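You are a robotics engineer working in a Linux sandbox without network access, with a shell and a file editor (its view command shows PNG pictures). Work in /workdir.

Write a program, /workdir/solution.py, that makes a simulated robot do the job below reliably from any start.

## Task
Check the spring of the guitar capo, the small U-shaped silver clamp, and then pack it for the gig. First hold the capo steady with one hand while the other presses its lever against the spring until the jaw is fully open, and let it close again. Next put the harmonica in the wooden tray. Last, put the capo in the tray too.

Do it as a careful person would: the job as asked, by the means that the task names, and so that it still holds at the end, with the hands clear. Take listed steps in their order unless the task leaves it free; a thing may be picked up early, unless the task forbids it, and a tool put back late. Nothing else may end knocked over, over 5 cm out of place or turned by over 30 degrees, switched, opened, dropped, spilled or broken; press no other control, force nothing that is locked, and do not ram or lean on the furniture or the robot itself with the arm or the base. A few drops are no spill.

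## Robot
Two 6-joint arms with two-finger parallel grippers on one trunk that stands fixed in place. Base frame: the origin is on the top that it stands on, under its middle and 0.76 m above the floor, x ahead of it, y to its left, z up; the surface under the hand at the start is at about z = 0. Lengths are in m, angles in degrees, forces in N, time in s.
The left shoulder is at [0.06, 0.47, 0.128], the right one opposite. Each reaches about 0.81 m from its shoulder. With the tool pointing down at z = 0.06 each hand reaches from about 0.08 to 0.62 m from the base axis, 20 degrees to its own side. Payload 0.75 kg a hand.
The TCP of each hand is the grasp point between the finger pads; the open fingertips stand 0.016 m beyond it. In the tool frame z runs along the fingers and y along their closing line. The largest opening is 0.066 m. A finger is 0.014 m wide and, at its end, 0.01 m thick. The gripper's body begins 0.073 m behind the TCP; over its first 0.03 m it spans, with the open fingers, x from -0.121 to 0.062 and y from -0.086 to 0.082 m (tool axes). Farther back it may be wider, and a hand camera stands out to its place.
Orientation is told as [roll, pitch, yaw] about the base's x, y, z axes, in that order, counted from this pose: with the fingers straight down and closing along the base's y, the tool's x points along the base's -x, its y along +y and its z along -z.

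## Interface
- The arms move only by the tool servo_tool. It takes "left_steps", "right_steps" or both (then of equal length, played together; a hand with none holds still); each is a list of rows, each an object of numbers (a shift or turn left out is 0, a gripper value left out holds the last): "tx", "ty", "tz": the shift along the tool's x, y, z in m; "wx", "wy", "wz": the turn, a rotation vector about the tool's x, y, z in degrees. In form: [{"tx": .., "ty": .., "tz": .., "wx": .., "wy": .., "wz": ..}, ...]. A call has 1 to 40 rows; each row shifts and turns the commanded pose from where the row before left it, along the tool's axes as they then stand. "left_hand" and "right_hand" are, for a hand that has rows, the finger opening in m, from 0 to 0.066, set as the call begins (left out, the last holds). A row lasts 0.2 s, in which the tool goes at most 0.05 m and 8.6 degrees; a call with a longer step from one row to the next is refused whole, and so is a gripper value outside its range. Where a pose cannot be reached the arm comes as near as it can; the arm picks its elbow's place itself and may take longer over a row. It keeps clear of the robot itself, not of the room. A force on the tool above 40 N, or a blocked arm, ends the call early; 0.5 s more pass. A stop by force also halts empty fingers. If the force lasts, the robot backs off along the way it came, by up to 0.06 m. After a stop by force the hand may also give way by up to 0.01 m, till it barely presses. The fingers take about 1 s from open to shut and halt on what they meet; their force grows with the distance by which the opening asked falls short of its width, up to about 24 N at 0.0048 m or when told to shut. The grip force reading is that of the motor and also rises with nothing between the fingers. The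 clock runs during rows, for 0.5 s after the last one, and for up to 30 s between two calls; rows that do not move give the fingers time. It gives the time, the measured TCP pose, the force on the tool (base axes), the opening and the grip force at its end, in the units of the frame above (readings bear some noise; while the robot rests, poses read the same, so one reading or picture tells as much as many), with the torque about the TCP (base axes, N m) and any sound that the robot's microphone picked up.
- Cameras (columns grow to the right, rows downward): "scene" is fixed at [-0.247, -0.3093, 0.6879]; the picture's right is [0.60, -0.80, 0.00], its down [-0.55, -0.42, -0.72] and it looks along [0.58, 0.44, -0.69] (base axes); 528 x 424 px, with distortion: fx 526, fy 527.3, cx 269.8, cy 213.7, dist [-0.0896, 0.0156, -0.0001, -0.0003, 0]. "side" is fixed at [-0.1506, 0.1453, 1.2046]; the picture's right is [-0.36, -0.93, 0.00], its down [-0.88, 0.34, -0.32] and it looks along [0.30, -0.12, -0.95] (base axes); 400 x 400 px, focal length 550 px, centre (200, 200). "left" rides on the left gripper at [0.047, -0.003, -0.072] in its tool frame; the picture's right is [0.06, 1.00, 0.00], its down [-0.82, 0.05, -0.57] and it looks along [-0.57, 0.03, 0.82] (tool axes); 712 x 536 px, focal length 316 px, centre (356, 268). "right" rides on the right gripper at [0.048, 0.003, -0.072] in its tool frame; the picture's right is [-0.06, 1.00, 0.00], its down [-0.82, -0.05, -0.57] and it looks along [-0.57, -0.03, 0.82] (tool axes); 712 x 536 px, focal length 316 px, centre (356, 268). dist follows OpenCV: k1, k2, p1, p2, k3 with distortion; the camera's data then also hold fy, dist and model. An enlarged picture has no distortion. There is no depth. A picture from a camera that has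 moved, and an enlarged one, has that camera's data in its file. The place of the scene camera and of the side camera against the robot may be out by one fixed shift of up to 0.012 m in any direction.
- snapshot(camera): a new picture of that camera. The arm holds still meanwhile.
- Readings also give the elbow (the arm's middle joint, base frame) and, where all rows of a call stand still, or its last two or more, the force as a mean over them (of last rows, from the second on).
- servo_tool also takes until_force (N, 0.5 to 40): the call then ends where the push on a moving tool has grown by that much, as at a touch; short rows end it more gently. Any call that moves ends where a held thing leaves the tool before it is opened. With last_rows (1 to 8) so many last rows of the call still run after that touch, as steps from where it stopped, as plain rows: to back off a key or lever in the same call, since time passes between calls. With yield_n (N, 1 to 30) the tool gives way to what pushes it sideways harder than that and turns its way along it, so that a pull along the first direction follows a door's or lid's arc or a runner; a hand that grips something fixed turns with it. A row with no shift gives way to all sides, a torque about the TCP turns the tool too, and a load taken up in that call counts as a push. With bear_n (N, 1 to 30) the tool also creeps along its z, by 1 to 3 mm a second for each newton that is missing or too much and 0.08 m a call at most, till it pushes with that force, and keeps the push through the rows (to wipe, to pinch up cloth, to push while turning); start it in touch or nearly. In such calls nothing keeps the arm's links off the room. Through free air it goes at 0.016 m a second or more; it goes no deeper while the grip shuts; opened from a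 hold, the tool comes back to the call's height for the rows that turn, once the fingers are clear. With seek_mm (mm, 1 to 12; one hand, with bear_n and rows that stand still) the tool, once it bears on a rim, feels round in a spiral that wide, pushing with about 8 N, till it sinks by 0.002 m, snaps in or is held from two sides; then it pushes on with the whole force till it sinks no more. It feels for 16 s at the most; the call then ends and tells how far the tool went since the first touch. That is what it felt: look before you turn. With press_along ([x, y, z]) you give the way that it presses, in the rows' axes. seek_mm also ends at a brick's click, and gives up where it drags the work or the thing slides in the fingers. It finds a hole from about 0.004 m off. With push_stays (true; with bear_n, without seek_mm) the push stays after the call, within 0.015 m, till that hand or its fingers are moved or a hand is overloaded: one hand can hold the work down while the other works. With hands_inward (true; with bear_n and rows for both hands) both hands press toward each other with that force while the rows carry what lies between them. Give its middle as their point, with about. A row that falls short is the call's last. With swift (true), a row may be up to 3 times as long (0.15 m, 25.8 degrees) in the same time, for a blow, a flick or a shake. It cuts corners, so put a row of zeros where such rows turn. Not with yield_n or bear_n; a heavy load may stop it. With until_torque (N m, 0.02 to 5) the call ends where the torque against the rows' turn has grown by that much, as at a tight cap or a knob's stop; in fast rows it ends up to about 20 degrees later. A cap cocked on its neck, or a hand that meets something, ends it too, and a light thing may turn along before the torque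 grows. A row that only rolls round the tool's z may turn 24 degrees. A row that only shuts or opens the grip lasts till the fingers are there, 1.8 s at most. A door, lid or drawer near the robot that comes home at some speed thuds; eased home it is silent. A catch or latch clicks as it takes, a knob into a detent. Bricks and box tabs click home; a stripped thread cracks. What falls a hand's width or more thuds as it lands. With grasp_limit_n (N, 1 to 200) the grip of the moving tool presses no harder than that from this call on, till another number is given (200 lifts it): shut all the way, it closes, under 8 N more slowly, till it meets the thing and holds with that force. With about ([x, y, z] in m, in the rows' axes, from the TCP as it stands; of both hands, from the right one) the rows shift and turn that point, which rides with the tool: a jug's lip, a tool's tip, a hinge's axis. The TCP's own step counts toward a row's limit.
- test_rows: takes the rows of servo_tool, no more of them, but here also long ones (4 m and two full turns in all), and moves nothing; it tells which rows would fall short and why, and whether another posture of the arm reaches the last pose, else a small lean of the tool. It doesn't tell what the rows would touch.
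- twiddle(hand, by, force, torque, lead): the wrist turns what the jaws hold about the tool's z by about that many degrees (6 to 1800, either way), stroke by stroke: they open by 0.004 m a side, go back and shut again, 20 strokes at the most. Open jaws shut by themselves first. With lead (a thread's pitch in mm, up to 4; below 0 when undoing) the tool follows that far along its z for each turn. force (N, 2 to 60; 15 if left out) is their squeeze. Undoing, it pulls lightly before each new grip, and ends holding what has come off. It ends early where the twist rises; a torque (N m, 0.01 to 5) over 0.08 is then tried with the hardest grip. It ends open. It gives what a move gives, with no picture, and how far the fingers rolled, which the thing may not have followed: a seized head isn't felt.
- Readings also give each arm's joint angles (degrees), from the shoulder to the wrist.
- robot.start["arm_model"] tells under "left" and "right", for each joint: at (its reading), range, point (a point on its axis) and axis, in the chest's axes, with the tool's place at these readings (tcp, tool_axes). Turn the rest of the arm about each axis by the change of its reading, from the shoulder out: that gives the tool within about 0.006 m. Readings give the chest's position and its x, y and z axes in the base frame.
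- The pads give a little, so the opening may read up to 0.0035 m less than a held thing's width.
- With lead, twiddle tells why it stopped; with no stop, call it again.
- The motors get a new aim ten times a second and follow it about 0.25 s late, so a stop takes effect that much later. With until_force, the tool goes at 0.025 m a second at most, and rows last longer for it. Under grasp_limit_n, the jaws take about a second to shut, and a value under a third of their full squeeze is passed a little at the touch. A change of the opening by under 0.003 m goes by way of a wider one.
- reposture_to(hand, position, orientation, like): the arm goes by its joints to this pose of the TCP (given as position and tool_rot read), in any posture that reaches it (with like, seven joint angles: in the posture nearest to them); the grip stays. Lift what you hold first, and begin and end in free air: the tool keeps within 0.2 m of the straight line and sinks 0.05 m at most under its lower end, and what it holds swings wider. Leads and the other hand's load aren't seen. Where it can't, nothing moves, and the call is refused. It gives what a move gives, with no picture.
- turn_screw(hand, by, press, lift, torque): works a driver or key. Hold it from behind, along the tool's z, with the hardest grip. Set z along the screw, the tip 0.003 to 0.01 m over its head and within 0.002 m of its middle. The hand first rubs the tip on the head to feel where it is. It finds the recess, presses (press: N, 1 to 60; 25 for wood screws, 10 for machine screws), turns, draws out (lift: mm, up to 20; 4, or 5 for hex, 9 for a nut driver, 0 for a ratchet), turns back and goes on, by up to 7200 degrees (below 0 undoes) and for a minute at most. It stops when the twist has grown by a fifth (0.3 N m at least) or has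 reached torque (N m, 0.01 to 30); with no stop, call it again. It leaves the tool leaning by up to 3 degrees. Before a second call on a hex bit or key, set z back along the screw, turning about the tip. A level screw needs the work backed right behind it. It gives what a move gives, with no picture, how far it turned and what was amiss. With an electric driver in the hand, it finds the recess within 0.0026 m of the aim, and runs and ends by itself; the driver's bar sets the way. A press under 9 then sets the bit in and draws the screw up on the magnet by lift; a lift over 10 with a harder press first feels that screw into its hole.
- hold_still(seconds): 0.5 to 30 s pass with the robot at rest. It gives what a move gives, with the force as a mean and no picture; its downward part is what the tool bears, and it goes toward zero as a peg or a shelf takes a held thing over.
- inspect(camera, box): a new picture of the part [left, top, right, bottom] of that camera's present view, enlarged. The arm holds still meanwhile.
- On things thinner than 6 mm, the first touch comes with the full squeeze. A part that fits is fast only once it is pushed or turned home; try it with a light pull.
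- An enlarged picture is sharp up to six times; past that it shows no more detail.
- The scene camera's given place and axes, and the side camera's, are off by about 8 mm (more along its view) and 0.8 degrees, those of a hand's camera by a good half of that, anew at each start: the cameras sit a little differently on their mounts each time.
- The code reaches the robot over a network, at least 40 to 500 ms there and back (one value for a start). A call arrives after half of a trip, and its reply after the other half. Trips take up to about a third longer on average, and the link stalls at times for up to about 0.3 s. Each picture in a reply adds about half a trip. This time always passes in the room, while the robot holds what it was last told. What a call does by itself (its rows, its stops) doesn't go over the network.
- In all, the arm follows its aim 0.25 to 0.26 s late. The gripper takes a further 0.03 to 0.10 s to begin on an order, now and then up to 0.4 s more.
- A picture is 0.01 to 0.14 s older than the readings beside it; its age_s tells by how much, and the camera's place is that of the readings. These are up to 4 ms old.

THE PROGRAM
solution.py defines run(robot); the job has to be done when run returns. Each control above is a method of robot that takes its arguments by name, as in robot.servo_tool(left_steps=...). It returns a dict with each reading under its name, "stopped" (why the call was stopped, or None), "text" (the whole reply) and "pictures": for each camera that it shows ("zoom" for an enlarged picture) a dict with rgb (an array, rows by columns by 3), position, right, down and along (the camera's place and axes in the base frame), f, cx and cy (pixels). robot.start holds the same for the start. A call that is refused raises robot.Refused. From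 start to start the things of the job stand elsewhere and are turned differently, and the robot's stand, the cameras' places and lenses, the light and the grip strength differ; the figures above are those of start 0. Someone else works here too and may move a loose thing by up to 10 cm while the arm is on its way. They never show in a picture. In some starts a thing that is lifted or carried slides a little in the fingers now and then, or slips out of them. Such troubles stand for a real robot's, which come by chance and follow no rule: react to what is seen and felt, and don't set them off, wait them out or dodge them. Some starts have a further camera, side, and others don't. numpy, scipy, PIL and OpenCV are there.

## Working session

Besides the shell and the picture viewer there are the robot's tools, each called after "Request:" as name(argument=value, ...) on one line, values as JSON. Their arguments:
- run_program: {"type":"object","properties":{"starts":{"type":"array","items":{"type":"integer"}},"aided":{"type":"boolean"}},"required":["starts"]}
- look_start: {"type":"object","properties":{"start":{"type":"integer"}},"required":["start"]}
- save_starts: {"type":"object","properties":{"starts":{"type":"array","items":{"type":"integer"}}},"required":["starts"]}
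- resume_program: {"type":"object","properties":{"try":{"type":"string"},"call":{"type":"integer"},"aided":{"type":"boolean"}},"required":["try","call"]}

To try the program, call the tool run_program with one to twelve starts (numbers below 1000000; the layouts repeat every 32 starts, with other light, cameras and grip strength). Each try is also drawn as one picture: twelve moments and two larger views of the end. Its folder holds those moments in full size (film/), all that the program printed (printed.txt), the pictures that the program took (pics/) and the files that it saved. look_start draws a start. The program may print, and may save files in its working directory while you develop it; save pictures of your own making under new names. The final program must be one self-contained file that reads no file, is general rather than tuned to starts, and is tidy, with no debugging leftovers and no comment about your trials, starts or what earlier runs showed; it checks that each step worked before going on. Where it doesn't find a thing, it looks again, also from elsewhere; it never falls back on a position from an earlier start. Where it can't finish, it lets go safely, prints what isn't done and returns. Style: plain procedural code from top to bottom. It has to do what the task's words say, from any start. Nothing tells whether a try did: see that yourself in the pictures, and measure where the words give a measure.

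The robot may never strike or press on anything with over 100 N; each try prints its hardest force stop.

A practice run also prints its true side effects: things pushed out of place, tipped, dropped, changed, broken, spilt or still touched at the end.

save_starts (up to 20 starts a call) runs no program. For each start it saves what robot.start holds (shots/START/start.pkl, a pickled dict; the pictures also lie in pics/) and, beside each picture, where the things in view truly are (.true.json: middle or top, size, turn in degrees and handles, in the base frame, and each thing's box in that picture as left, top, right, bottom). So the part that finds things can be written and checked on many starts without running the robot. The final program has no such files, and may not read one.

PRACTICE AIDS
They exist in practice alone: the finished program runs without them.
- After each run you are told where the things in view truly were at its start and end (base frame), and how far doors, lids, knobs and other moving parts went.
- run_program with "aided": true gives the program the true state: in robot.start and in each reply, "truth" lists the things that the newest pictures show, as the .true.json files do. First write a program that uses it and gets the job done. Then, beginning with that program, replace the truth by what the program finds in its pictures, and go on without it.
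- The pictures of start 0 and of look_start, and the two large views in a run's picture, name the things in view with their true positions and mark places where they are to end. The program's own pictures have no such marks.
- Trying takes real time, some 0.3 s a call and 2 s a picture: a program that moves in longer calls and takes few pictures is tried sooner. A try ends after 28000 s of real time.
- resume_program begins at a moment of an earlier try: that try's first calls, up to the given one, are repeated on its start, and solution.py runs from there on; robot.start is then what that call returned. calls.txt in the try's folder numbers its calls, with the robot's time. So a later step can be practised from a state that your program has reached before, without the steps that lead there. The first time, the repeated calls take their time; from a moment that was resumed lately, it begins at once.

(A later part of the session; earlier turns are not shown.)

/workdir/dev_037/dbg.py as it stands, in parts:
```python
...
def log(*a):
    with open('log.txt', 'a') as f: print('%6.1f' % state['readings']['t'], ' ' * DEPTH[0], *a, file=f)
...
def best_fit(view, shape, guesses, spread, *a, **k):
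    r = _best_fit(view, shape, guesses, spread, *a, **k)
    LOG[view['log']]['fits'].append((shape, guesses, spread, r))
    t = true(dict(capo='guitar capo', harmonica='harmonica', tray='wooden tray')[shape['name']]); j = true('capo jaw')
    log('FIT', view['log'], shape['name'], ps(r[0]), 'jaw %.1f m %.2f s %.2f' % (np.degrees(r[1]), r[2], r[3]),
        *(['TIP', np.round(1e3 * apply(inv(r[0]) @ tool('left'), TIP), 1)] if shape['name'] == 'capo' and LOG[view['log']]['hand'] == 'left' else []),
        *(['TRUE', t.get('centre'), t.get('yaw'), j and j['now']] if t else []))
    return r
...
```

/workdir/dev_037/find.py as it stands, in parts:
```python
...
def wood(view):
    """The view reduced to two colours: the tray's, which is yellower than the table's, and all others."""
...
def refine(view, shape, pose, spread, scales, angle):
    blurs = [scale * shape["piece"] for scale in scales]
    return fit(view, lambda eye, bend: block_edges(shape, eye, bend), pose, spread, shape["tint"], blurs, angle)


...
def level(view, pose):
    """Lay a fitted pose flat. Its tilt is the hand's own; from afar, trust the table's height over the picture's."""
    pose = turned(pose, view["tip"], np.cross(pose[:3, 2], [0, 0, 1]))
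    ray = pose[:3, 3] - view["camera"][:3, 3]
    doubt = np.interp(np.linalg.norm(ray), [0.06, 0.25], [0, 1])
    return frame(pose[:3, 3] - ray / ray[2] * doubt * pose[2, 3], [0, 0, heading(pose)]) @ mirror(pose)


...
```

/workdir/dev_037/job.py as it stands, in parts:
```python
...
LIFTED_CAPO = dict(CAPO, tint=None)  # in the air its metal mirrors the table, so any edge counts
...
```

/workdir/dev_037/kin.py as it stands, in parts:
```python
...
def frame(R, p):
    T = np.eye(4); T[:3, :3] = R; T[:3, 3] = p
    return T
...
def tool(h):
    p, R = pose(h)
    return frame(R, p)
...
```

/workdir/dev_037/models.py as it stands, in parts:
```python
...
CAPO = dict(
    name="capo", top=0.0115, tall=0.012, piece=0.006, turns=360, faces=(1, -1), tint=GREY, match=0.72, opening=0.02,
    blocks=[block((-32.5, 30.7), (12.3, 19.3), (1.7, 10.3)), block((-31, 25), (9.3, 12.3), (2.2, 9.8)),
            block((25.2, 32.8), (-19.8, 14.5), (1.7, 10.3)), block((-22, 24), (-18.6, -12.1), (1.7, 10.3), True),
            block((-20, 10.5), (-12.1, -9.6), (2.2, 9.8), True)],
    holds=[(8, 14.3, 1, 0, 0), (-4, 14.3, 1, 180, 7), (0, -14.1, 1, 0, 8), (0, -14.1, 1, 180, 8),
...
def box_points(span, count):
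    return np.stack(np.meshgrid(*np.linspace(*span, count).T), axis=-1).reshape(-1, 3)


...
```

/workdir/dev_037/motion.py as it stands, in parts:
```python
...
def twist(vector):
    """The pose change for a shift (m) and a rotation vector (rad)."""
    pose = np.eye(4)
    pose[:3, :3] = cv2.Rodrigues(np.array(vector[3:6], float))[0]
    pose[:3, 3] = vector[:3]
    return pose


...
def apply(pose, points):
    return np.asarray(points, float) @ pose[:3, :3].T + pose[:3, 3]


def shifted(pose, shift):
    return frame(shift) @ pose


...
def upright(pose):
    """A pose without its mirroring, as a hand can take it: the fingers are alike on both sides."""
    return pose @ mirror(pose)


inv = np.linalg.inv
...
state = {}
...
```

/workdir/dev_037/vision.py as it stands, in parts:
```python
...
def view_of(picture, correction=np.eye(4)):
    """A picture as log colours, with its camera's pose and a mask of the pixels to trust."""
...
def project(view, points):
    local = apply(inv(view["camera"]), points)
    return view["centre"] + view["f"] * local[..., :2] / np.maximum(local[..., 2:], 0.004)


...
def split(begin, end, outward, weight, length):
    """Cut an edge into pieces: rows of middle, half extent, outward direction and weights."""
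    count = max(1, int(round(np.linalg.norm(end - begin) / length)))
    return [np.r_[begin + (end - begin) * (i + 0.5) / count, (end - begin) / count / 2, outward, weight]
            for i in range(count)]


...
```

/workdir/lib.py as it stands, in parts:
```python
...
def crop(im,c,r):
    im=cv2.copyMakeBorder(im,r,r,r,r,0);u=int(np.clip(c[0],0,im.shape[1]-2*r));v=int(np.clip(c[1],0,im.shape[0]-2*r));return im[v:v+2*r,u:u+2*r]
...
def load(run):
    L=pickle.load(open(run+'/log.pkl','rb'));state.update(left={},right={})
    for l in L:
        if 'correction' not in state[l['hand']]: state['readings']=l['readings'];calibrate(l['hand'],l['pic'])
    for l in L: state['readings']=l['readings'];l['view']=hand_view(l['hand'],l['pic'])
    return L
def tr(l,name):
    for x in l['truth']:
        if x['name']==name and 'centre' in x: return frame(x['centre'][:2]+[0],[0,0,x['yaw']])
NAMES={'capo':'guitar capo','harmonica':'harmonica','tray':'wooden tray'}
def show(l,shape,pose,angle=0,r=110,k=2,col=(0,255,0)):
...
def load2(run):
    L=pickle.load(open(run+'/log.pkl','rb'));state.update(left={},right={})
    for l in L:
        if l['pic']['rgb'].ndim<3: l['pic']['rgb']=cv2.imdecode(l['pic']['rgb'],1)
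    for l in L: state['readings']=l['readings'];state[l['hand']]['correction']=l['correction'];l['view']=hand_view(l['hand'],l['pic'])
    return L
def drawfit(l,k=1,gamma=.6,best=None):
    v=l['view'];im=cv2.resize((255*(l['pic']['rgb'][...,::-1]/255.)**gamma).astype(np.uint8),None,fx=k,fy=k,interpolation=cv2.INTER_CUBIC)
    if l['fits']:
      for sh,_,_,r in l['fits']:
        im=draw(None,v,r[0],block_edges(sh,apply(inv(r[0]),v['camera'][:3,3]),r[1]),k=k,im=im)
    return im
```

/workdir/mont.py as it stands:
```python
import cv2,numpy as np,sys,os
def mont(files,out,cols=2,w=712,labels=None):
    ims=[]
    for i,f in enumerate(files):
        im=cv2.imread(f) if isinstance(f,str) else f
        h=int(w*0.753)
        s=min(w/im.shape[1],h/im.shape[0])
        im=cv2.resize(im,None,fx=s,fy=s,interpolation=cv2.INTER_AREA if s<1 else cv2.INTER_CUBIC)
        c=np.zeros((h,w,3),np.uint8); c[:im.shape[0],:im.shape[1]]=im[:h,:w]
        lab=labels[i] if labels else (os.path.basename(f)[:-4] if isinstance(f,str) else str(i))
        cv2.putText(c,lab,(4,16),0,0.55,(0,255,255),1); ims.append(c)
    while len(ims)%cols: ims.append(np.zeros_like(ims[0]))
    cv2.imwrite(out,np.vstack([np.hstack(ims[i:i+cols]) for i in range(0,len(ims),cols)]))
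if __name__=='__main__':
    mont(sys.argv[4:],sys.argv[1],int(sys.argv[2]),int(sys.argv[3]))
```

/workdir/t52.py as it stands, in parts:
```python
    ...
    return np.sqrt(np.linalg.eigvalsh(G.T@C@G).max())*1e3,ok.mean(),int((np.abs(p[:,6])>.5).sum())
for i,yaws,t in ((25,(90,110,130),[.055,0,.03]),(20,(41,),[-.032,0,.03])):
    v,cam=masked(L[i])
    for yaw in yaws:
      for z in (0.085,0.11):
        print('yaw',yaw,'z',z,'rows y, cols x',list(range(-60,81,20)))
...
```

View /workdir/pics/m.png

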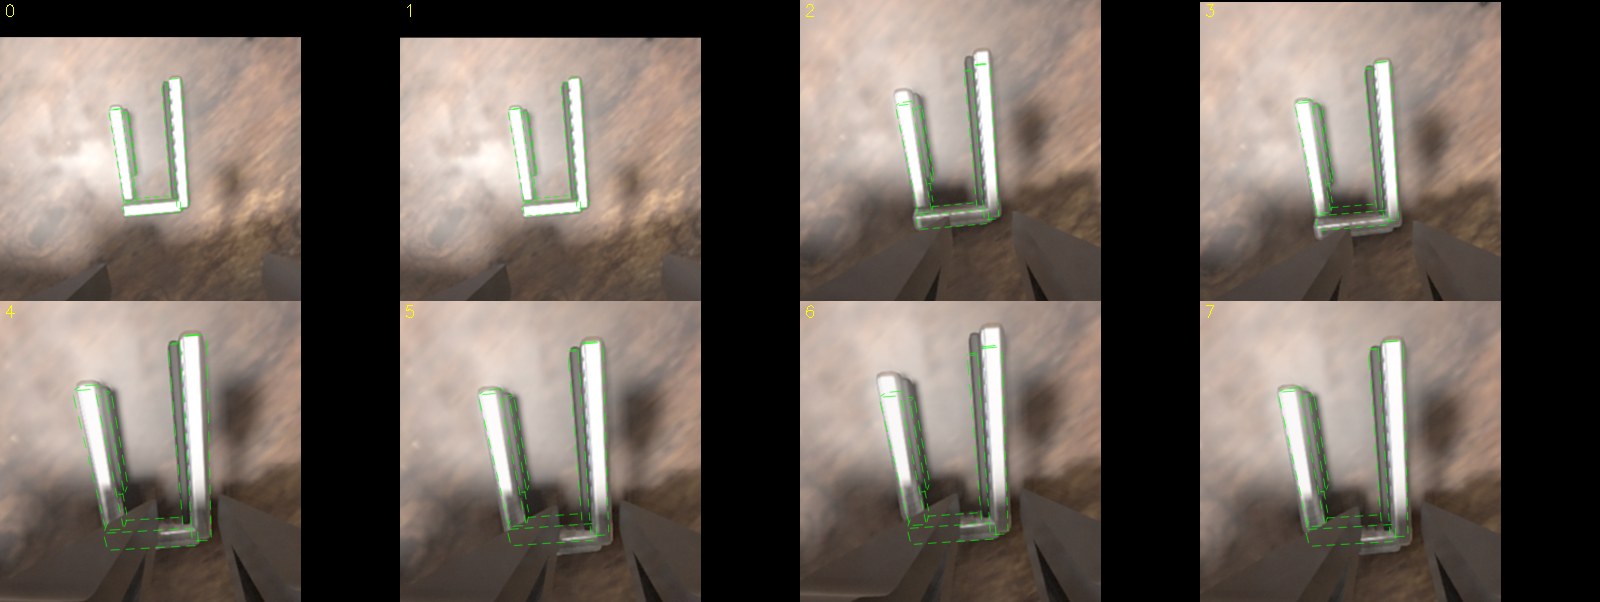

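```bash
cd /workdir && cat > t54.py <<'EOF'
exec(open('lib.py').read())
import sys
L=load2('runs/037_start38')
ims=[]
def eul(p): return Rotation.from_matrix(upright(p)[:3,:3]).as_euler('xyz',degrees=True)
for i in (3,4,5,9):
    l=L[i];v=l['view'];p0=l['fits'][-1][3][0];state['readings']=l['readings']
    for sh in (CAPO,LIFTED_CAPO):
        R=[]
        for dx in (0,-.004,-.008):
            for dz in (0,.008):
              for t in (0,-.15,.15):
                ray=p0[:3,3]-v['camera'][:3,3]
                g=shifted(p0@frame([dx,0,0]),ray/ray[2]*dz)@twist([0,0,0,0,t,0])
                r=refine(v,sh,g,[.006]*3+[.1,.1,.07,1e-6],(0.2,0.1,0.06),0);R.append(r)
        R.sort(key=lambda r:-r[2])
        print(i,sh['tint'] is None,*['%.2f(%.0f %.0f|%.0f %.0f)'%(r[2],(inv(p0)@r[0])[0,3]*1e3,r[0][2,3]*1e3,*eul(r[0])[:2]) for r in R[:7]])
        r=R[0];im=drawfit(dict(l,fits=[(sh,0,0,r)]),k=2);ims.append(crop(im,project(v,r[0][:3,3])*2,250))
mont(ims,'pics/m.png',4,400,[str(i) for i in range(8)])
EOF
python t54.py; grep "measure_held True" runs/037_start38/log.txt | head -4 | cut -c1-100;  cut -c1-175 runs/037_start38/log.txt | awk '$1>200 && $1<216'
```

```text
3 False 0.80(-6 -19|1 -11) 0.80(-6 -19|0 -12) 0.80(-7 -20|-3 -7) 0.80(-7 -20|-3 -6) 0.80(-6 -19|-1 -13) 0.79(-7 -20|-1 -8) 0.79(-7 -19|-0 -7)
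3 True 0.95(-7 -19|0 -7) 0.95(-7 -19|0 -6) 0.95(-7 -19|0 -11) 0.94(-7 -19|0 -12) 0.94(-7 -19|0 -12) 0.94(-7 -19|0 -6) 0.94(-7 -19|0 -12)
4 False 0.85(-2 -16|3 -13) 0.84(-2 -16|3 -13) 0.84(-2 -16|3 -12) 0.84(-2 -16|4 -13) 0.83(-1 -17|2 -13) 0.81(-2 -16|4 -10) 0.81(-2 -16|4 -10)
4 True 0.99(-2 -16|1 -12) 0.99(-2 -16|1 -11) 0.98(-2 -16|2 -11) 0.98(-2 -16|1 -14) 0.98(-2 -16|2 -14) 0.98(-2 -16|2 -13) 0.98(-2 -16|2 -14)
5 False 0.84(-2 -15|-0 -15) 0.82(-2 -15|-0 -14) 0.82(-2 -15|0 -13) 0.82(-2 -15|-0 -13) 0.81(-2 -15|-0 -13) 0.81(-2 -15|0 -13) 0.80(-1 -15|-3 -5)
5 True 0.97(-3 -15|1 -13) 0.97(-3 -15|1 -13) 0.97(-3 -15|1 -12) 0.97(-3 -15|1 -13) 0.97(-3 -15|1 -13) 0.97(-3 -15|1 -13) 0.97(-3 -15|2 -12)
9 False 0.89(-3 -15|-3 -12) 0.85(-3 -16|1 -13) 0.85(-3 -16|1 -13) 0.83(-3 -16|2 -12) 0.82(-3 -16|2 -12) 0.82(-3 -16|2 -12) 0.82(-3 -16|2 -12)
9 True 0.97(-3 -16|1 -12) 0.97(-3 -16|1 -13) 0.97(-3 -16|1 -13) 0.97(-3 -16|1 -13) 0.96(-3 -16|1 -13) 0.96(-3 -16|1 -13) 0.96(-3 -16|1 -12)
 214.7     < measure_held True held (15.5 13.8 20.4 | -179.4 -8.6 179.9)
 214.7    < measure_held True held (16.1 13.4 19.8 | 179.4 -11.5 -179.8)
 226.1    < measure_held True held (17.2 13.8 21.2 | 179.3 -10.8 -179.6)
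 254.3    < measure_held True held (17.3 14.4 21.5 | 179.5 -11.4 -179.4)
 200.9      move right [420 -64  25] err [-1.   1.1 -3.1] 0.1 F [17 19 -2] open 0.02 R 
 202.7      move right [420 -64  25] err [-1.2  1.3  0.4] 0.4 F [15 18 -2] open 0.02 R 
 204.5      move right [420 -64  25] err [0.2 0.4 0.5] 0.4 F [-6 -6  0] open 0.02 R 
 204.5      FIT 25 capo (399.5 -66.6 -11.8 | 2.6 -3.0 -28.7) jaw -0.0 m 0.79 s 0.80 TRUE [0.391, -0.06, 0.006] -33.0 -0.0
 204.5      FIT 25 capo (402.1 -69.6 -15.4 | -0.0 -0.8 -26.7) jaw 0.0 m 0.71 s 0.79 TRUE [0.391, -0.06, 0.006] -33.0 -0.0
 208.1      move right [414 -59  10] err [-0.6 -2.2  2.3] 0.2 F [-5 -8  2] open 0.02 R 
 209.9      move right [414 -59  10] err [ 0.3 -0.5  0. ] 0.0 F [-12 -15   2] open 0.02 R 
 209.9     < come_down True
 212.3     fingers right 0.0000 0.0091 27.0
 214.7     move right [416 -58  41] err [-1.3 -0.7 -6.6] 0.3 F [-2 -1 -8] open 0.009 R 
 214.7     > measure_held right
 214.7      FIT 26 capo (397.7 -64.7 11.9 | 0.4 -8.7 -28.3) jaw -0.0 m 0.96 s 0.55 TRUE [0.39, -0.06, 0.03] -33.0 -0.0
 214.7      FIT 26 capo (398.0 -65.1 11.9 | -1.1 -12.7 -28.1) jaw 0.0 m 0.97 s 0.55 TRUE [0.39, -0.06, 0.03] -33.0 -0.0
 214.7      FIT 26 capo (397.1 -64.5 9.3 | 0.5 3.6 -28.9) jaw 0.0 m 0.92 s 0.56 TRUE [0.39, -0.06, 0.03] -33.0 -0.0
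 214.7      FIT 26 capo (398.0 -66.1 11.0 | -4.8 -23.9 -27.3) jaw -0.0 m 0.96 s 0.56 TRUE [0.39, -0.06, 0.03] -33.0 -0.0
 214.7      FIT 26 capo (402.1 -63.5 16.1 | -1.9 24.1 -31.6) jaw -0.0 m 0.68 s 0.47 TRUE [0.39, -0.06, 0.03] -33.0 -0.0
 214.7     < measure_held True held (15.5 13.8 20.4 | -179.4 -8.6 179.9)
 214.7    < pick_up True
 214.7    > measure_held right
 214.7     FIT 27 capo (398.0 -64.8 12.0 | -0.6 -11.6 -28.5) jaw 0.0 m 0.97 s 0.55 TRUE [0.39, -0.06, 0.031] -33.0 -0.0
 214.7     FIT 27 capo (398.2 -65.2 11.8 | -1.9 -15.4 -28.1) jaw 0.0 m 0.99 s 0.53 TRUE [0.39, -0.06, 0.031] -33.0 -0.0
 214.7     FIT 27 capo (397.9 -64.4 12.3 | 1.1 -7.9 -28.5) jaw -0.0 m 0.96 s 0.54 TRUE [0.39, -0.06, 0.031] -33.0 -0.0
 214.7     FIT 27 capo (398.7 -65.2 10.3 | 0.0 -32.6 -27.3) jaw -0.0 m 0.92 s 0.53 TRUE [0.39, -0.06, 0.031] -33.0 -0.0
 214.7     FIT 27 capo (396.9 -64.1 9.4 | -0.1 6.6 -28.9) jaw -0.0 m 0.88 s 0.56 TRUE [0.39, -0.06, 0.031] -33.0 -0.0
 214.7    < measure_held True held (16.1 13.4 19.8 | 179.4 -11.5 -179.8)
```

View /workdir/pics/m.png

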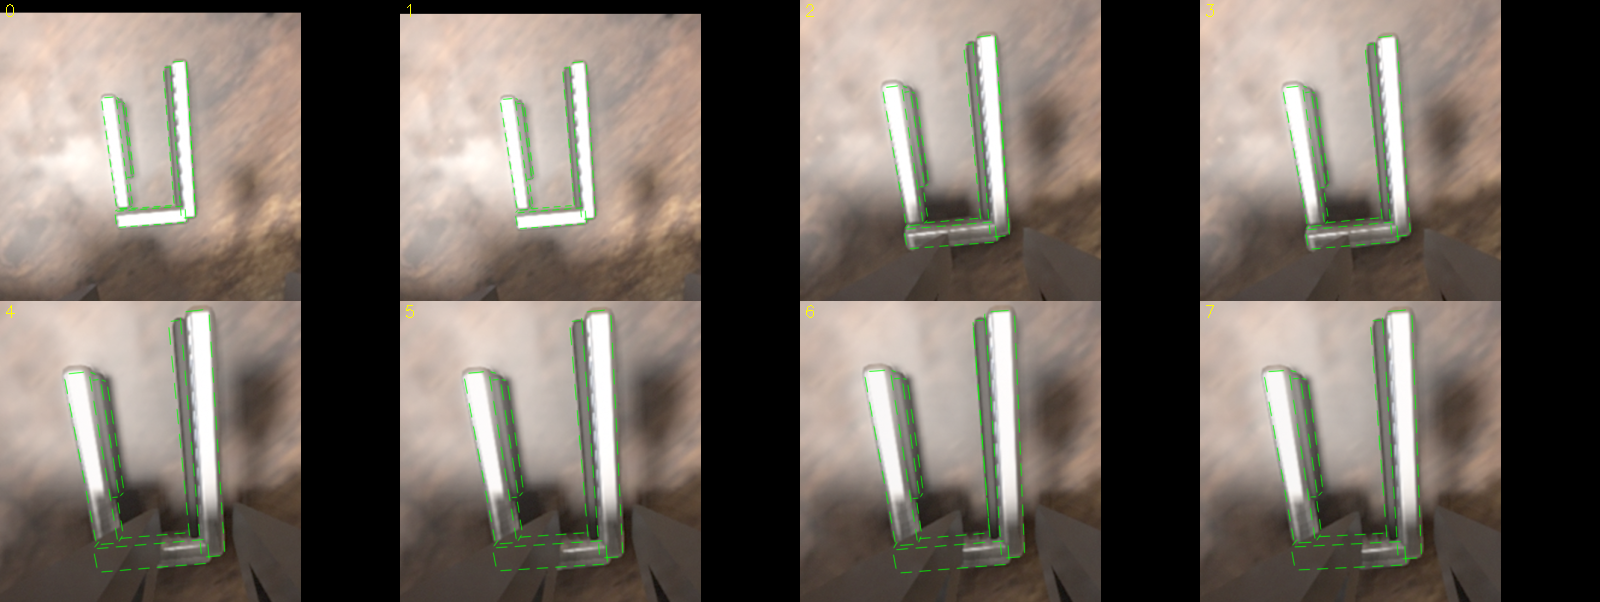

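```bash
cd /workdir && cat > t55.py <<'EOF'
exec(open('lib.py').read())
import re,sys
def eul(p): return Rotation.from_matrix(upright(p)[:3,:3]).as_euler('xyz',degrees=True)
for d in sorted(glob.glob('runs/03[57]_*'))+['runs/036_start6','runs/036_start63']:
    if not os.path.exists(d+'/log.pkl'): continue
    seqs=[];on=False
    for l in open(d+'/log.txt'):
        if '> come_down right' in l: on=True;seq=[]
        if on and 'FIT' in l and int(l.split()[2]) not in seq: seq.append(int(l.split()[2]))
        if on and '< come_down' in l:
            on=False
            if 'True' in l: seqs.append(seq)
    L=load2(d)
    for seq in seqs[:2]:
        old=[];new=[];txt=[]
        for i in seq:
            l=L[i];v=l['view'];state['readings']=l['readings'];a,b=l['fits'][-2][3],l['fits'][-1][3]
            p=(b if b[2]+.06>a[2] else a)[0]
            r=best_fit(v,LIFTED_CAPO,[p@frame([x,0,0]) for x in (0,-.004,.004)],[.005]*3+[.06,.1,.05,1e-6],(0.2,0.1,0.06))
            old.append(level(v,p));new.append(level(v,r[0]));txt.append('%.2f/%.0f'%(r[2],eul(r[0])[1]))
        n=L[seq[-1]+1];h=L[min(seq[-1]+2,len(L)-1)]['held']
        f=lambda P:' '.join('%.0f,%.0f,%.0f'%tuple((inv(new[-1])@p)[:3,3]*1e3) for p in P)
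        print(d[5:].replace('start',''),*txt,'| old',f(old),'| new',f(new[:-1]),'| held',*(['x%.0f z%.0f t%.0f'%(inv(h)[0,3]*1e3,inv(h)[2,3]*1e3,eul(inv(h))[1])] if h is not None else []),flush=True)
EOF
python t55.py
```

```text
035_12 0.99/-0 0.99/-2 1.00/-3 | old 3,-2,0 0,-1,1 1,-0,-0 | new 1,-1,-0 -0,-0,-1 | held x11 z18 t-1
035_22 0.99/-7 0.95/-4 0.97/-4 | old 4,1,2 1,0,1 1,0,0 | new -6,5,1 -1,-0,0 | held x15 z18 t-8
035_25 0.96/-0 0.96/-0 0.96/-1 | old -1,-1,2 -0,-1,2 0,-0,1 | new -2,-1,2 -1,-1,1 | held x11 z20 t-2
035_26 0.99/-1 0.95/4 0.98/-1 | old -2,-4,2 -0,-2,2 0,0,1 | new -3,-5,1 3,-2,1 | held x11 z19 t-2
035_27 0.99/1 0.98/1 0.97/2 | old -4,1,1 -1,1,0 -0,0,-0 | new -3,0,0 -1,0,-0 | held x11 z19 t-2
035_28 0.98/-4 0.97/-2 0.97/-2 | old 2,2,1 1,0,0 1,0,0 | new -3,3,-0 -1,-1,-0 | held x11 z18 t-1
035_29 1.00/-1 0.98/-3 0.97/-2 | old 1,-1,2 -0,-0,1 0,-0,1 | new -1,-2,1 -2,-1,0 | held x12 z17 t-2
035_30 0.99/-0 0.99/0 0.98/-1 | old 0,0,1 -0,-0,1 0,-0,1 | new -0,1,1 0,-0,1 | held x12 z17 t-1
035_31 0.99/-4 0.98/-4 0.97/-4 | old 5,1,1 1,1,1 1,0,1 | new -1,-1,0 -0,-0,0 | held x13 z18 t-4
035_6 0.97/-7 0.99/-11 0.97/-10 | old 13,-6,3 6,-2,1 2,0,-0 | new 6,-4,4 -1,-2,1 | held x15 z20 t-8
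035_6 0.97/-7 0.95/-8 0.98/-6 | old 9,-13,2 3,-5,0 1,0,1 | new -4,-9,3 -2,-4,1 | held x12 z19 t-7
037_12 1.00/-1 0.99/-2 0.98/-2 | old 2,-1,1 -0,-1,1 1,-0,1 | new 0,1,0 -1,-1,0 | held x11 z18 t-1
037_20 1.00/-3 0.99/-1 0.98/-3 | old 1,3,-0 1,1,-0 1,0,0 | new -4,1,-1 -1,-0,-0 | held x14 z17 t-3
037_27 0.99/1 0.98/4 0.97/2 | old -4,1,1 -1,0,0 0,0,-0 | new -4,2,0 1,-0,1 | held x12 z17 t-0
037_31 0.99/-4 0.98/-4 0.98/-4 | old 4,1,0 1,0,0 1,0,0 | new -2,-1,0 -1,-0,-0 | held x14 z18 t-4
037_38 0.94/-11 0.98/-13 0.97/-11 | old 10,-7,3 10,-1,-0 2,1,1 | new -2,-7,4 -2,-2,1 | held x15 z20 t-9
037_6 0.96/-6 0.97/-4 0.95/-10 | old 13,0,3 7,-2,2 2,0,1 | new 7,6,4 5,-3,2 | held x16 z21 t-7
036_6 0.97/-7 0.99/-11 0.97/-10 | old 11,-5,3 6,-2,2 3,0,1 | new 6,-6,4 -0,-2,1 | held x16 z22 t-7
036_6 0.99/-6 1.00/-7 1.00/-7 | old 9,-6,1 4,-3,1 2,-0,0 | new 4,-3,2 1,-2,1 | held x17 z25 t-18
036_63 0.98/-6 0.96/-4 0.97/-5 | old 5,-2,1 1,0,0 1,0,1 | new -3,-1,-0 0,0,-0 | held x12 z19 t-5
```

```bash
cd /workdir && cat > pe.py <<'EOF'
import re,glob,numpy as np,sys
from scipy.spatial.transform import Rotation as R
# per probe: lateral y at start > (y, back, holder give) at its end
for d in sorted(glob.glob('runs/%s_*'%sys.argv[1]),key=lambda x:int(x.split('start')[1])):
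    ent=False
    for l in open(d+'/log.txt'):
        if '< face_capo None' in l: print(d[5:],'FACE None')
        if '> enter_capo' in l:
            ent=True;rows=[];v=[float(x) for x in re.findall(r'[-\d.]+',l.split('(')[1].split(')')[0])]
            M=R.from_euler('xyz',v[3:6],degrees=True).as_matrix();p0=np.array(v[:3])
        if ent and 'move left' in l:
            rows.append([np.array([float(x) for x in s.split()]) for s in re.findall(r'\[(.*?)\]',l)])
        if ent and '< enter_capo' in l:
            ent=False;r0=rows[0][3];out=[];cur=None
            for g,e,F,r in rows:
                q=(g+e-p0-(r-r0))@M;gq=(g-p0-(r-r0))@M
                if gq[2]<-15.5 or (cur and q[2]<cur[-1][0][2]-2.5):
                    if cur: out.append((y0,cur))
                    cur=None;rb=r;y0=q[1]
                else: cur=(cur or [])+[(q,np.linalg.norm(r-rb))]
            if cur: out.append((y0,cur))
            print(d[5:],*['[%.1f>%.1f x%.0f b%.1f g%.1f]'%(y,c[-1][0][1],c[-1][0][0],-c[-1][0][2],c[-1][1]) for y,c in out],l.split()[-1])
EOF
python pe.py 037; cut -c1-150 runs/037_start38/log.txt | awk '$1>245 && $1<286' | grep -v "FIT.*TRUE.*XX"
```

```text
037_start6 [-0.3>-1.6 x0 b9.2 g3.6] [-1.0>-0.4 x0 b-0.4 g0.4] True
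037_start12 [0.0>1.2 x-1 b15.0 g6.7] [1.4>-0.4 x0 b14.7 g3.2] [0.3>-1.0 x1 b0.5 g0.6] True
037_start20 [-0.3>-0.6 x-1 b0.2 g1.4] True
037_start27 [0.1>0.5 x-1 b-1.8 g0.5] True
037_start31 [0.1>1.7 x0 b1.1 g1.3] True
037_start38 [-0.5>-1.2 x-0 b10.7 g2.3] [-0.4>-2.6 x-4 b11.8 g3.5] [3.6>-0.2 x3 b9.5 g3.2] [0.0>-3.1 x-2 b12.0 g4.3] False
037_start38 [1.6>0.9 x2 b2.0 g4.3] [-2.4>-5.1 x-4 b13.2 g8.2] [1.2>1.0 x-0 b2.6 g2.6] [-0.9>-1.9 x-0 b10.9 g4.0] False
037_start38 [-1.0>-0.2 x-2 b10.1 g4.5] [2.9>3.4 x-2 b11.5 g3.4] [-2.1>-4.0 x-0 b12.1 g4.7] [0.5>-1.2 x-3 b10.2 g4.8] False
037_start38 [-1.2>-1.0 x-0 b4.6 g6.2] [0.2>2.4 x1 b2.6 g2.3] [-0.3>0.2 x2 b-1.3 g0.7] True
 248.3    fingers left 0.0000 0.0001 21.4
 250.9    move left [428 -17 173] err [ 1.8 -0.5  1.7] 0.4 F [-13  10   3] open 0.0001 R [-1.2 -0.1  3.7]
 250.9    FIT 30 capo (427.9 -68.5 155.2 | -9.3 61.4 -102.1) jaw 0.0 m 0.97 s 0.85 TIP [-30.5  -2.2 -22.6] TRUE [0.435, -0.067, 0.167] -105.0 -0.0
 250.9    FIT 30 capo (427.9 -70.0 155.6 | -9.7 62.9 -104.0) jaw 0.0 m 0.96 s 0.87 TIP [-30.   -3.2 -24.9] TRUE [0.435, -0.067, 0.167] -105.0 -0.0
 254.3    move left [432 -39 178] err [-1.3 -0.1 -0.9] 0.1 F [-14  12   2] open 0.0001 R [-1.2 -0.2  3.7]
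 254.3    FIT 31 capo (428.0 -70.4 155.7 | -9.6 62.7 -104.3) jaw 0.0 m 0.96 s 0.76 TIP [-21.6  -2.3  -6.4] TRUE [0.435, -0.067, 0.167] -105.0 -0.0
 254.3    FIT 31 capo (428.6 -67.4 155.9 | -9.1 63.0 -104.5) jaw -0.0 m 0.94 s 0.72 TIP [-20.   -2.6  -3.9] TRUE [0.435, -0.067, 0.167] -105.0 -0.0
 254.3    > measure_held right
 254.3     FIT 32 capo (394.1 -33.2 138.6 | -0.7 61.1 -89.9) jaw -0.0 m 0.94 s 0.55 TRUE [0.435, -0.067, 0.167] -105.0 -0.0
 254.3     FIT 32 capo (394.0 -33.1 137.8 | -1.0 57.5 -88.6) jaw 0.0 m 0.97 s 0.56 TRUE [0.435, -0.067, 0.167] -105.0 -0.0
 254.3     FIT 32 capo (394.5 -34.8 139.7 | 0.7 66.5 -89.9) jaw -0.0 m 0.97 s 0.56 TRUE [0.435, -0.067, 0.167] -105.0 -0.0
 254.3     FIT 32 capo (394.5 -36.3 138.2 | 0.9 47.6 -88.3) jaw -0.0 m 0.90 s 0.56 TRUE [0.435, -0.067, 0.167] -105.0 -0.0
 254.3     FIT 32 capo (394.2 -31.9 139.3 | 0.1 77.3 -89.3) jaw -0.0 m 0.93 s 0.59 TRUE [0.435, -0.067, 0.167] -105.0 -0.0
 254.3    < measure_held True held (17.3 14.4 21.5 | 179.5 -11.4 -179.4)
 254.3   < face_capo (428.6 -67.4 155.9 | -9.1 63.0 -104.5)
 254.3   > enter_capo (430.8 -54.0 177.0 | -128.9 84.7 134.6) [ 0.     -0.0009  0.0009  0.    ] 0.0022
 257.8    move left [433 -36 178] err [ 1.5 -0.   0.8] 0.4 F [-15  10   2] open 0.0001 R [-1.3 -0.2  3.8]
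 259.5    move left [433 -36 178] err [-0.8 -1.1 -0.7] 0.2 F [ 4 -3  4] open 0.0001 R [-1.3 -0.2  3.8]
 261.3    move left [432 -42 178] err [-1.7  0.5 -0.5] 0.4 F [-13  13   2] open 0.0001 R [-0.8 -0.6  3.8]
 263.0    move left [432 -45 178] err [ 0.5 -0.   0.2] 0.3 F [-15  15   3] open 0.0001 R [ 0.3 -1.9  4. ]
 265.0    move left [433 -38 178] err [ 1.2 -1.3 -4.3] 0.5 F [ 16 -14  -6] open 0.0001 R [-0.3 -1.2  4.1]
 266.7    move left [433 -37 178] err [ 0.2 -0.6 -1. ] 0.4 F [ 14 -13  -5] open 0.0001 R [-0.4 -1.1  4.1]
 268.4    move left [432 -43 178] err [-1.8  0.9  3.8] 0.4 F [-14  13   2] open 0.0001 R [-0.5 -1.   4.2]
 270.2    move left [432 -46 178] err [1.3 0.4 3.9] 0.4 F [-10  15   4] open 0.0001 R [ 2.2 -3.5  4. ]
 272.1    move left [437 -40 178] err [ 0.  -0.8 -1.3] 0.5 F [ 2 -4  5] open 0.0001 R [-0.3 -1.1  4.2]
 273.8    move left [434 -43 178] err [-1.9 -0.6 -3.1] 0.3 F [ 9 -5 -4] open 0.0001 R [-0.6 -1.1  4. ]
 275.6    move left [433 -46 178] err [-0.7  2.  -2.4] 0.4 F [-11  11  -4] open 0.0001 R [-0.1 -0.8  4.7]
 277.3    move left [433 -49 178] err [ 2.1  2.1 -2.5] 0.4 F [-16  18  -1] open 0.0001 R [ 2.3 -2.8  5. ]
 279.2    move left [436 -39 179] err [ 0.4 -2.4 -0.7] 0.3 F [ 12 -11  -5] open 0.0001 R [-0.1 -1.1  4.6]
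 280.9    move left [434 -37 179] err [-0.1 -0.3  0.1] 0.2 F [ 16 -14  -6] open 0.0001 R [-0.3 -1.   4.5]
 282.8    move left [433 -43 178] err [-3.4  0.6  2. ] 0.6 F [-15  14   1] open 0.0001 R [-0.3 -1.1  4.4]
 284.5    move left [433 -46 178] err [0.5 0.5 2.5] 0.4 F [-16  17   1] open 0.0001 R [ 3.  -3.8  4.6]
 284.5   < enter_capo False
```

```bash
cd /workdir && cat > t56.py <<'EOF'
import re,glob,numpy as np,sys
from scipy.spatial.transform import Rotation as R
for d in sorted(glob.glob('runs/%s_*'%sys.argv[1]),key=lambda x:int(x.split('start')[1])):
    ent=False
    for l in open(d+'/log.txt'):
        if '> enter_capo' in l:
            ent=True;rows=[];v=[float(x) for x in re.findall(r'[-\d.]+',l.split('(')[1].split(')')[0])]
            M=R.from_euler('xyz',v[3:6],degrees=True).as_matrix();p0=np.array(v[:3])
        if ent and 'move left' in l:
            rows.append([np.array([float(x) for x in s.split()]) for s in re.findall(r'\[(.*?)\]',l)])
        if ent and '< enter_capo' in l:
            ent=False;r0=rows[0][3];print(d[5:],end='');last=9
            for g,e,F,r in rows:
                b=-((g-p0-(r-r0))@M)[2];q=e@M
                if b>last+2.5: print('\n    ',end='')
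                print(' %.0f:(%.0f %.1f)'%(b,q[0],q[1]),end='');last=b
            print()
EOF
python t56.py 037
```

```text
037_start6
     18:(0 0.7) 18:(-1 1.0) 18:(-0 0.1) 12:(0 -1.2) 9:(1 -1.2) 8:(0 1.9)
     16:(6 0.6) 18:(-1 -0.7) 18:(-1 -0.5) 12:(-6 -0.3) 9:(-0 0.4) 6:(1 0.3) 3:(2 0.8) -0:(1 0.8)
037_start12
     18:(1 -1.3) 18:(-0 0.8) 18:(-4 0.1) 18:(1 1.2) 18:(1 0.2) 13:(-1 2.6) 13:(-1 4.3)
     16:(-0 0.8) 15:(1 -1.4)
     18:(1 -3.5) 18:(0 -2.5) 18:(-0 0.7) 18:(-1 0.8) 12:(-0 -0.4) 8:(0 0.3) 6:(1 0.7) 3:(2 0.4) 0:(2 0.1)
037_start20
     18:(0 -0.4) 12:(0 -1.4) 10:(1 0.4) 6:(0 0.1) 3:(-2 -0.2) 0:(-0 -0.1)
037_start27
     18:(-1 -2.0) 17:(0 0.3) 12:(2 0.8) 8:(-0 0.4) 6:(0 0.3) 3:(0 0.1) -0:(-1 0.7)
037_start31
     18:(1 -0.1) 12:(1 0.9) 10:(1 1.6) 6:(-1 1.6) 3:(-0 1.5) -0:(-0 1.3)
037_start38
     18:(-1 1.4) 18:(1 -0.6) 12:(1 -1.7) 11:(-0 0.5)
     17:(4 1.6) 18:(1 0.3) 12:(-4 -2.2) 11:(-4 1.0)
     15:(1 0.2) 12:(3 -1.6) 9:(3 -0.7) 7:(2 2.0)
     16:(1 0.7) 18:(-0 -0.1) 12:(-2 -3.6) 11:(-2 0.3)
037_start38
     18:(1 1.5) 18:(2 -0.2) 18:(2 -0.7) 12:(-5 -1.5) 10:(-3 0.3) 6:(2 -0.9) 3:(2 -0.7) 1:(1 1.6)
     15:(4 0.2)
     18:(-1 -0.5) 13:(-4 -2.1) 13:(-4 2.4) 16:(2 -1.9) 18:(7 1.6) 18:(1 0.5) 12:(-3 -1.0) 9:(-4 0.2) 6:(-0 -0.3) 3:(0 0.5) 1:(0 1.8)
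     15:(4 -2.1)
     18:(-1 1.3) 18:(-3 -1.2) 18:(-1 -0.4) 13:(0 -0.2) 10:(-0 2.0)
037_start38
     18:(-5 -1.0) 18:(1 1.1) 18:(0 1.1) 18:(3 0.8) 18:(0 -0.6) 12:(-5 -1.9) 11:(-3 0.9) 7:(-2 1.4)
     16:(5 -2.5) 18:(8 2.0) 18:(3 0.0) 18:(-2 -1.5) 18:(-1 -0.9) 18:(-0 -0.1) 12:(-3 -0.8) 12:(-2 3.3)
     17:(7 -0.3) 18:(0 -0.8) 18:(-3 -0.1) 18:(0 0.2) 12:(1 -2.6) 11:(-1 2.4)
     16:(-1 0.0) 18:(2 2.3) 18:(0 -0.0) 12:(-4 -1.6) 10:(-3 0.6) 8:(-3 1.7)
037_start38
     18:(0 1.3) 18:(2 0.2) 17:(2 -0.0) 12:(-3 0.1) 9:(-1 0.2) 6:(-0 -0.8) 5:(0 1.3) 2:(-0 3.0)
     15:(6 -1.7)
     18:(-0 -0.6) 12:(-5 -1.4) 8:(0 -1.3) 6:(-1 1.5) 3:(0 1.5) 1:(0 3.0) 1:(2 2.4)
     17:(10 -2.8) 18:(-1 -0.0) 12:(-5 -1.8) 8:(0 -0.1) 6:(-1 -0.3) 4:(-1 0.7) 0:(2 0.0)
```

```bash
cd /workdir && sed -i 's/for z in (0.085,0.11):/for z in (0.15,0.18):/; s/((25,(90,110,130),/((25,(110,),/' t52.py && python t52.py
```

```text
yaw 110 z 0.15 rows y, cols x [-60, -40, -20, 0, 20, 40, 60, 80]
 -40  2.3/28  5.4/38  5.3/34  9.6/21 11.0/17  8.4/17 14.5/10 14.5/ 9
 -20  2.4/28  5.0/38  4.9/38  4.8/28  2.4/24 11.4/21 13.2/17 14.3/14
   0  7.2/25  3.4/31  3.3/31  5.6/25  5.6/25  4.3/25  4.2/25 10.0/15
  20  7.0/22  3.3/28  4.1/25 12.5/19 12.6/19 12.5/17 13.7/ 8 99.0/ 0
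  40  6.0/19  2.8/25 12.3/22 12.5/19 12.6/17  8.4/17 13.4/ 8 99.0/ 0
  60  5.2/22  5.4/25  3.6/25 12.5/19  3.3/17  3.8/17 14.0/ 6 14.1/ 6
yaw 110 z 0.18 rows y, cols x [-60, -40, -20, 0, 20, 40, 60, 80]
 -40  2.1/45  2.7/45  4.8/31 10.2/24 10.1/17  9.5/17 13.6/14 14.3/10
 -20  2.2/36  2.6/42  2.6/33  2.4/31  2.3/28 12.0/21 12.6/17 13.7/14
   0  2.3/28  2.6/33  4.5/31  3.3/28  3.6/31  3.0/31  8.8/36  9.3/28
  20  2.3/28  3.3/31  3.4/25  5.5/25  3.5/25  3.3/28  8.9/19  9.4/15
  40  2.3/28  3.4/28 12.4/22  3.2/25  3.4/25  3.4/31  9.0/19  9.4/18
  60  3.9/28  4.1/28  2.6/31  4.2/31  4.1/33  8.4/31  8.9/25  9.4/22
yaw 41 z 0.15 rows y, cols x [-60, -40, -20, 0, 20, 40, 60, 80]
 -40 12.3/14 12.1/17  8.7/21  8.8/28  8.8/28 12.1/17 12.1/17 12.1/14
 -20 12.3/14 12.2/14  8.2/24  8.1/31  8.2/28  7.2/28 12.1/21 12.1/17
   0  2.5/24  1.9/28  2.2/33  2.5/33  3.2/33  4.5/31  5.5/22 12.1/17
  20 12.1/22 12.1/25  2.3/31  5.0/31  4.2/33  3.7/33  3.9/28  5.2/22
  40 12.1/22 12.1/22  9.4/22  6.3/25  5.6/25  4.6/25  5.0/19  5.7/17
  60 12.1/11  9.8/11  9.4/17  9.1/19  8.8/19 12.2/19 12.2/14 12.3/ 8
yaw 41 z 0.18 rows y, cols x [-60, -40, -20, 0, 20, 40, 60, 80]
 -40 99.0/ 0  8.1/17  8.0/24  8.0/31  8.0/34  8.6/31 12.1/24 12.1/22
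 -20 13.0/ 9  7.5/17  7.3/24  7.3/31  5.1/38  3.8/33 12.1/24 12.1/22
   0 12.1/27  2.6/31  2.2/36  2.5/39  3.4/39  3.6/33  4.7/28 12.1/25
  20 12.1/25  9.2/25  2.2/31  4.7/33  4.6/33  4.4/28  4.3/22  4.9/19
  40 12.1/25  9.2/22  8.7/25  6.1/25  5.5/28  4.4/22  4.5/19  5.3/14
  60  9.6/25  9.2/25  8.8/25  8.4/25  8.2/22 12.2/17 12.2/14 12.3/ 8
```

```bash
cd /workdir && cat > t57.py <<'EOF'
exec(open('lib.py').read())
import re,sys
D=[]
for d in sorted(glob.glob('runs/03[567]_*')):
    if not os.path.exists(d+'/log.pkl'): continue
    T=open(d+'/log.txt').read().split('\n');L=load2(d);on=False;idx=[]
    for l in T:
        if '> put_in_tray' in l: on=True
        if '< put_in_tray' in l: on=False
        if on and 'FIT' in l and int(l.split()[2]) not in idx: idx.append(int(l.split()[2]))
    for i in idx:
        l=L[i]
        if l['thing'] is None: continue
        v=l['view'];state['readings']=l['readings'];h=l['hand']
        for span,_ in l['thing']['blocks']:
            c=box_points(span+[[-0.003],[0.003]],2)
            cv2.fillConvexPoly(v['clear'],cv2.convexHull(project(v,apply(tool(h)@l['held'],c)).astype(np.int32)),0)
        t=[tr(k,'wooden tray') for k in L[:i+1] if tr(k,'wooden tray') is not None][-1]
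        D.append(dict(name=d[5:].replace('start',''),i=i,hand=h,pic=dict(l['pic'],rgb=cv2.imencode('.jpg',l['pic']['rgb'],[1,98,cv2.IMWRITE_JPEG_SAMPLING_FACTOR,cv2.IMWRITE_JPEG_SAMPLING_FACTOR_444])[1]),camera=v['camera'],clear=np.packbits(v['clear']>0),tip=v['tip'],tool=tool(h),true=t,fits=[f[3] for f in l['fits'] if f[0]['name']=='tray']))
pickle.dump(D,open('trays.pkl','wb'));print(len(D))
EOF
python t57.py; cat > tl.py <<'EOF'
exec(open('lib.py').read())
D=pickle.load(open('trays.pkl','rb'))
def vw(e):
    rgb=cv2.imdecode(e['pic']['rgb'],1);v=view_of(dict(e['pic'],rgb=rgb));v.update(camera=e['camera'],tip=e['tip'],clear=np.unpackbits(e['clear'])[:536*712].reshape(536,712).astype(np.float32));return v,rgb
EOF
cat > t58.py <<'EOF'
exec(open('tl.py').read())
ims=[];N=[]
for e in [e for e in D if e['name'].startswith('037')][:24]:
    v,rgb=vw(e);m=wood(v)['colours'][...,1]/0.095
    im=(np.dstack([m,m,m])*255*v['clear'][...,None]+(1-v['clear'][...,None])*np.array([120,60,0])).astype(np.uint8);ims.append(im);N.append('%s %d'%(e['name'],e['i']))
mont(ims,'pics/m.png',6,260,N)
EOF
python t58.py
```

```text
159
```

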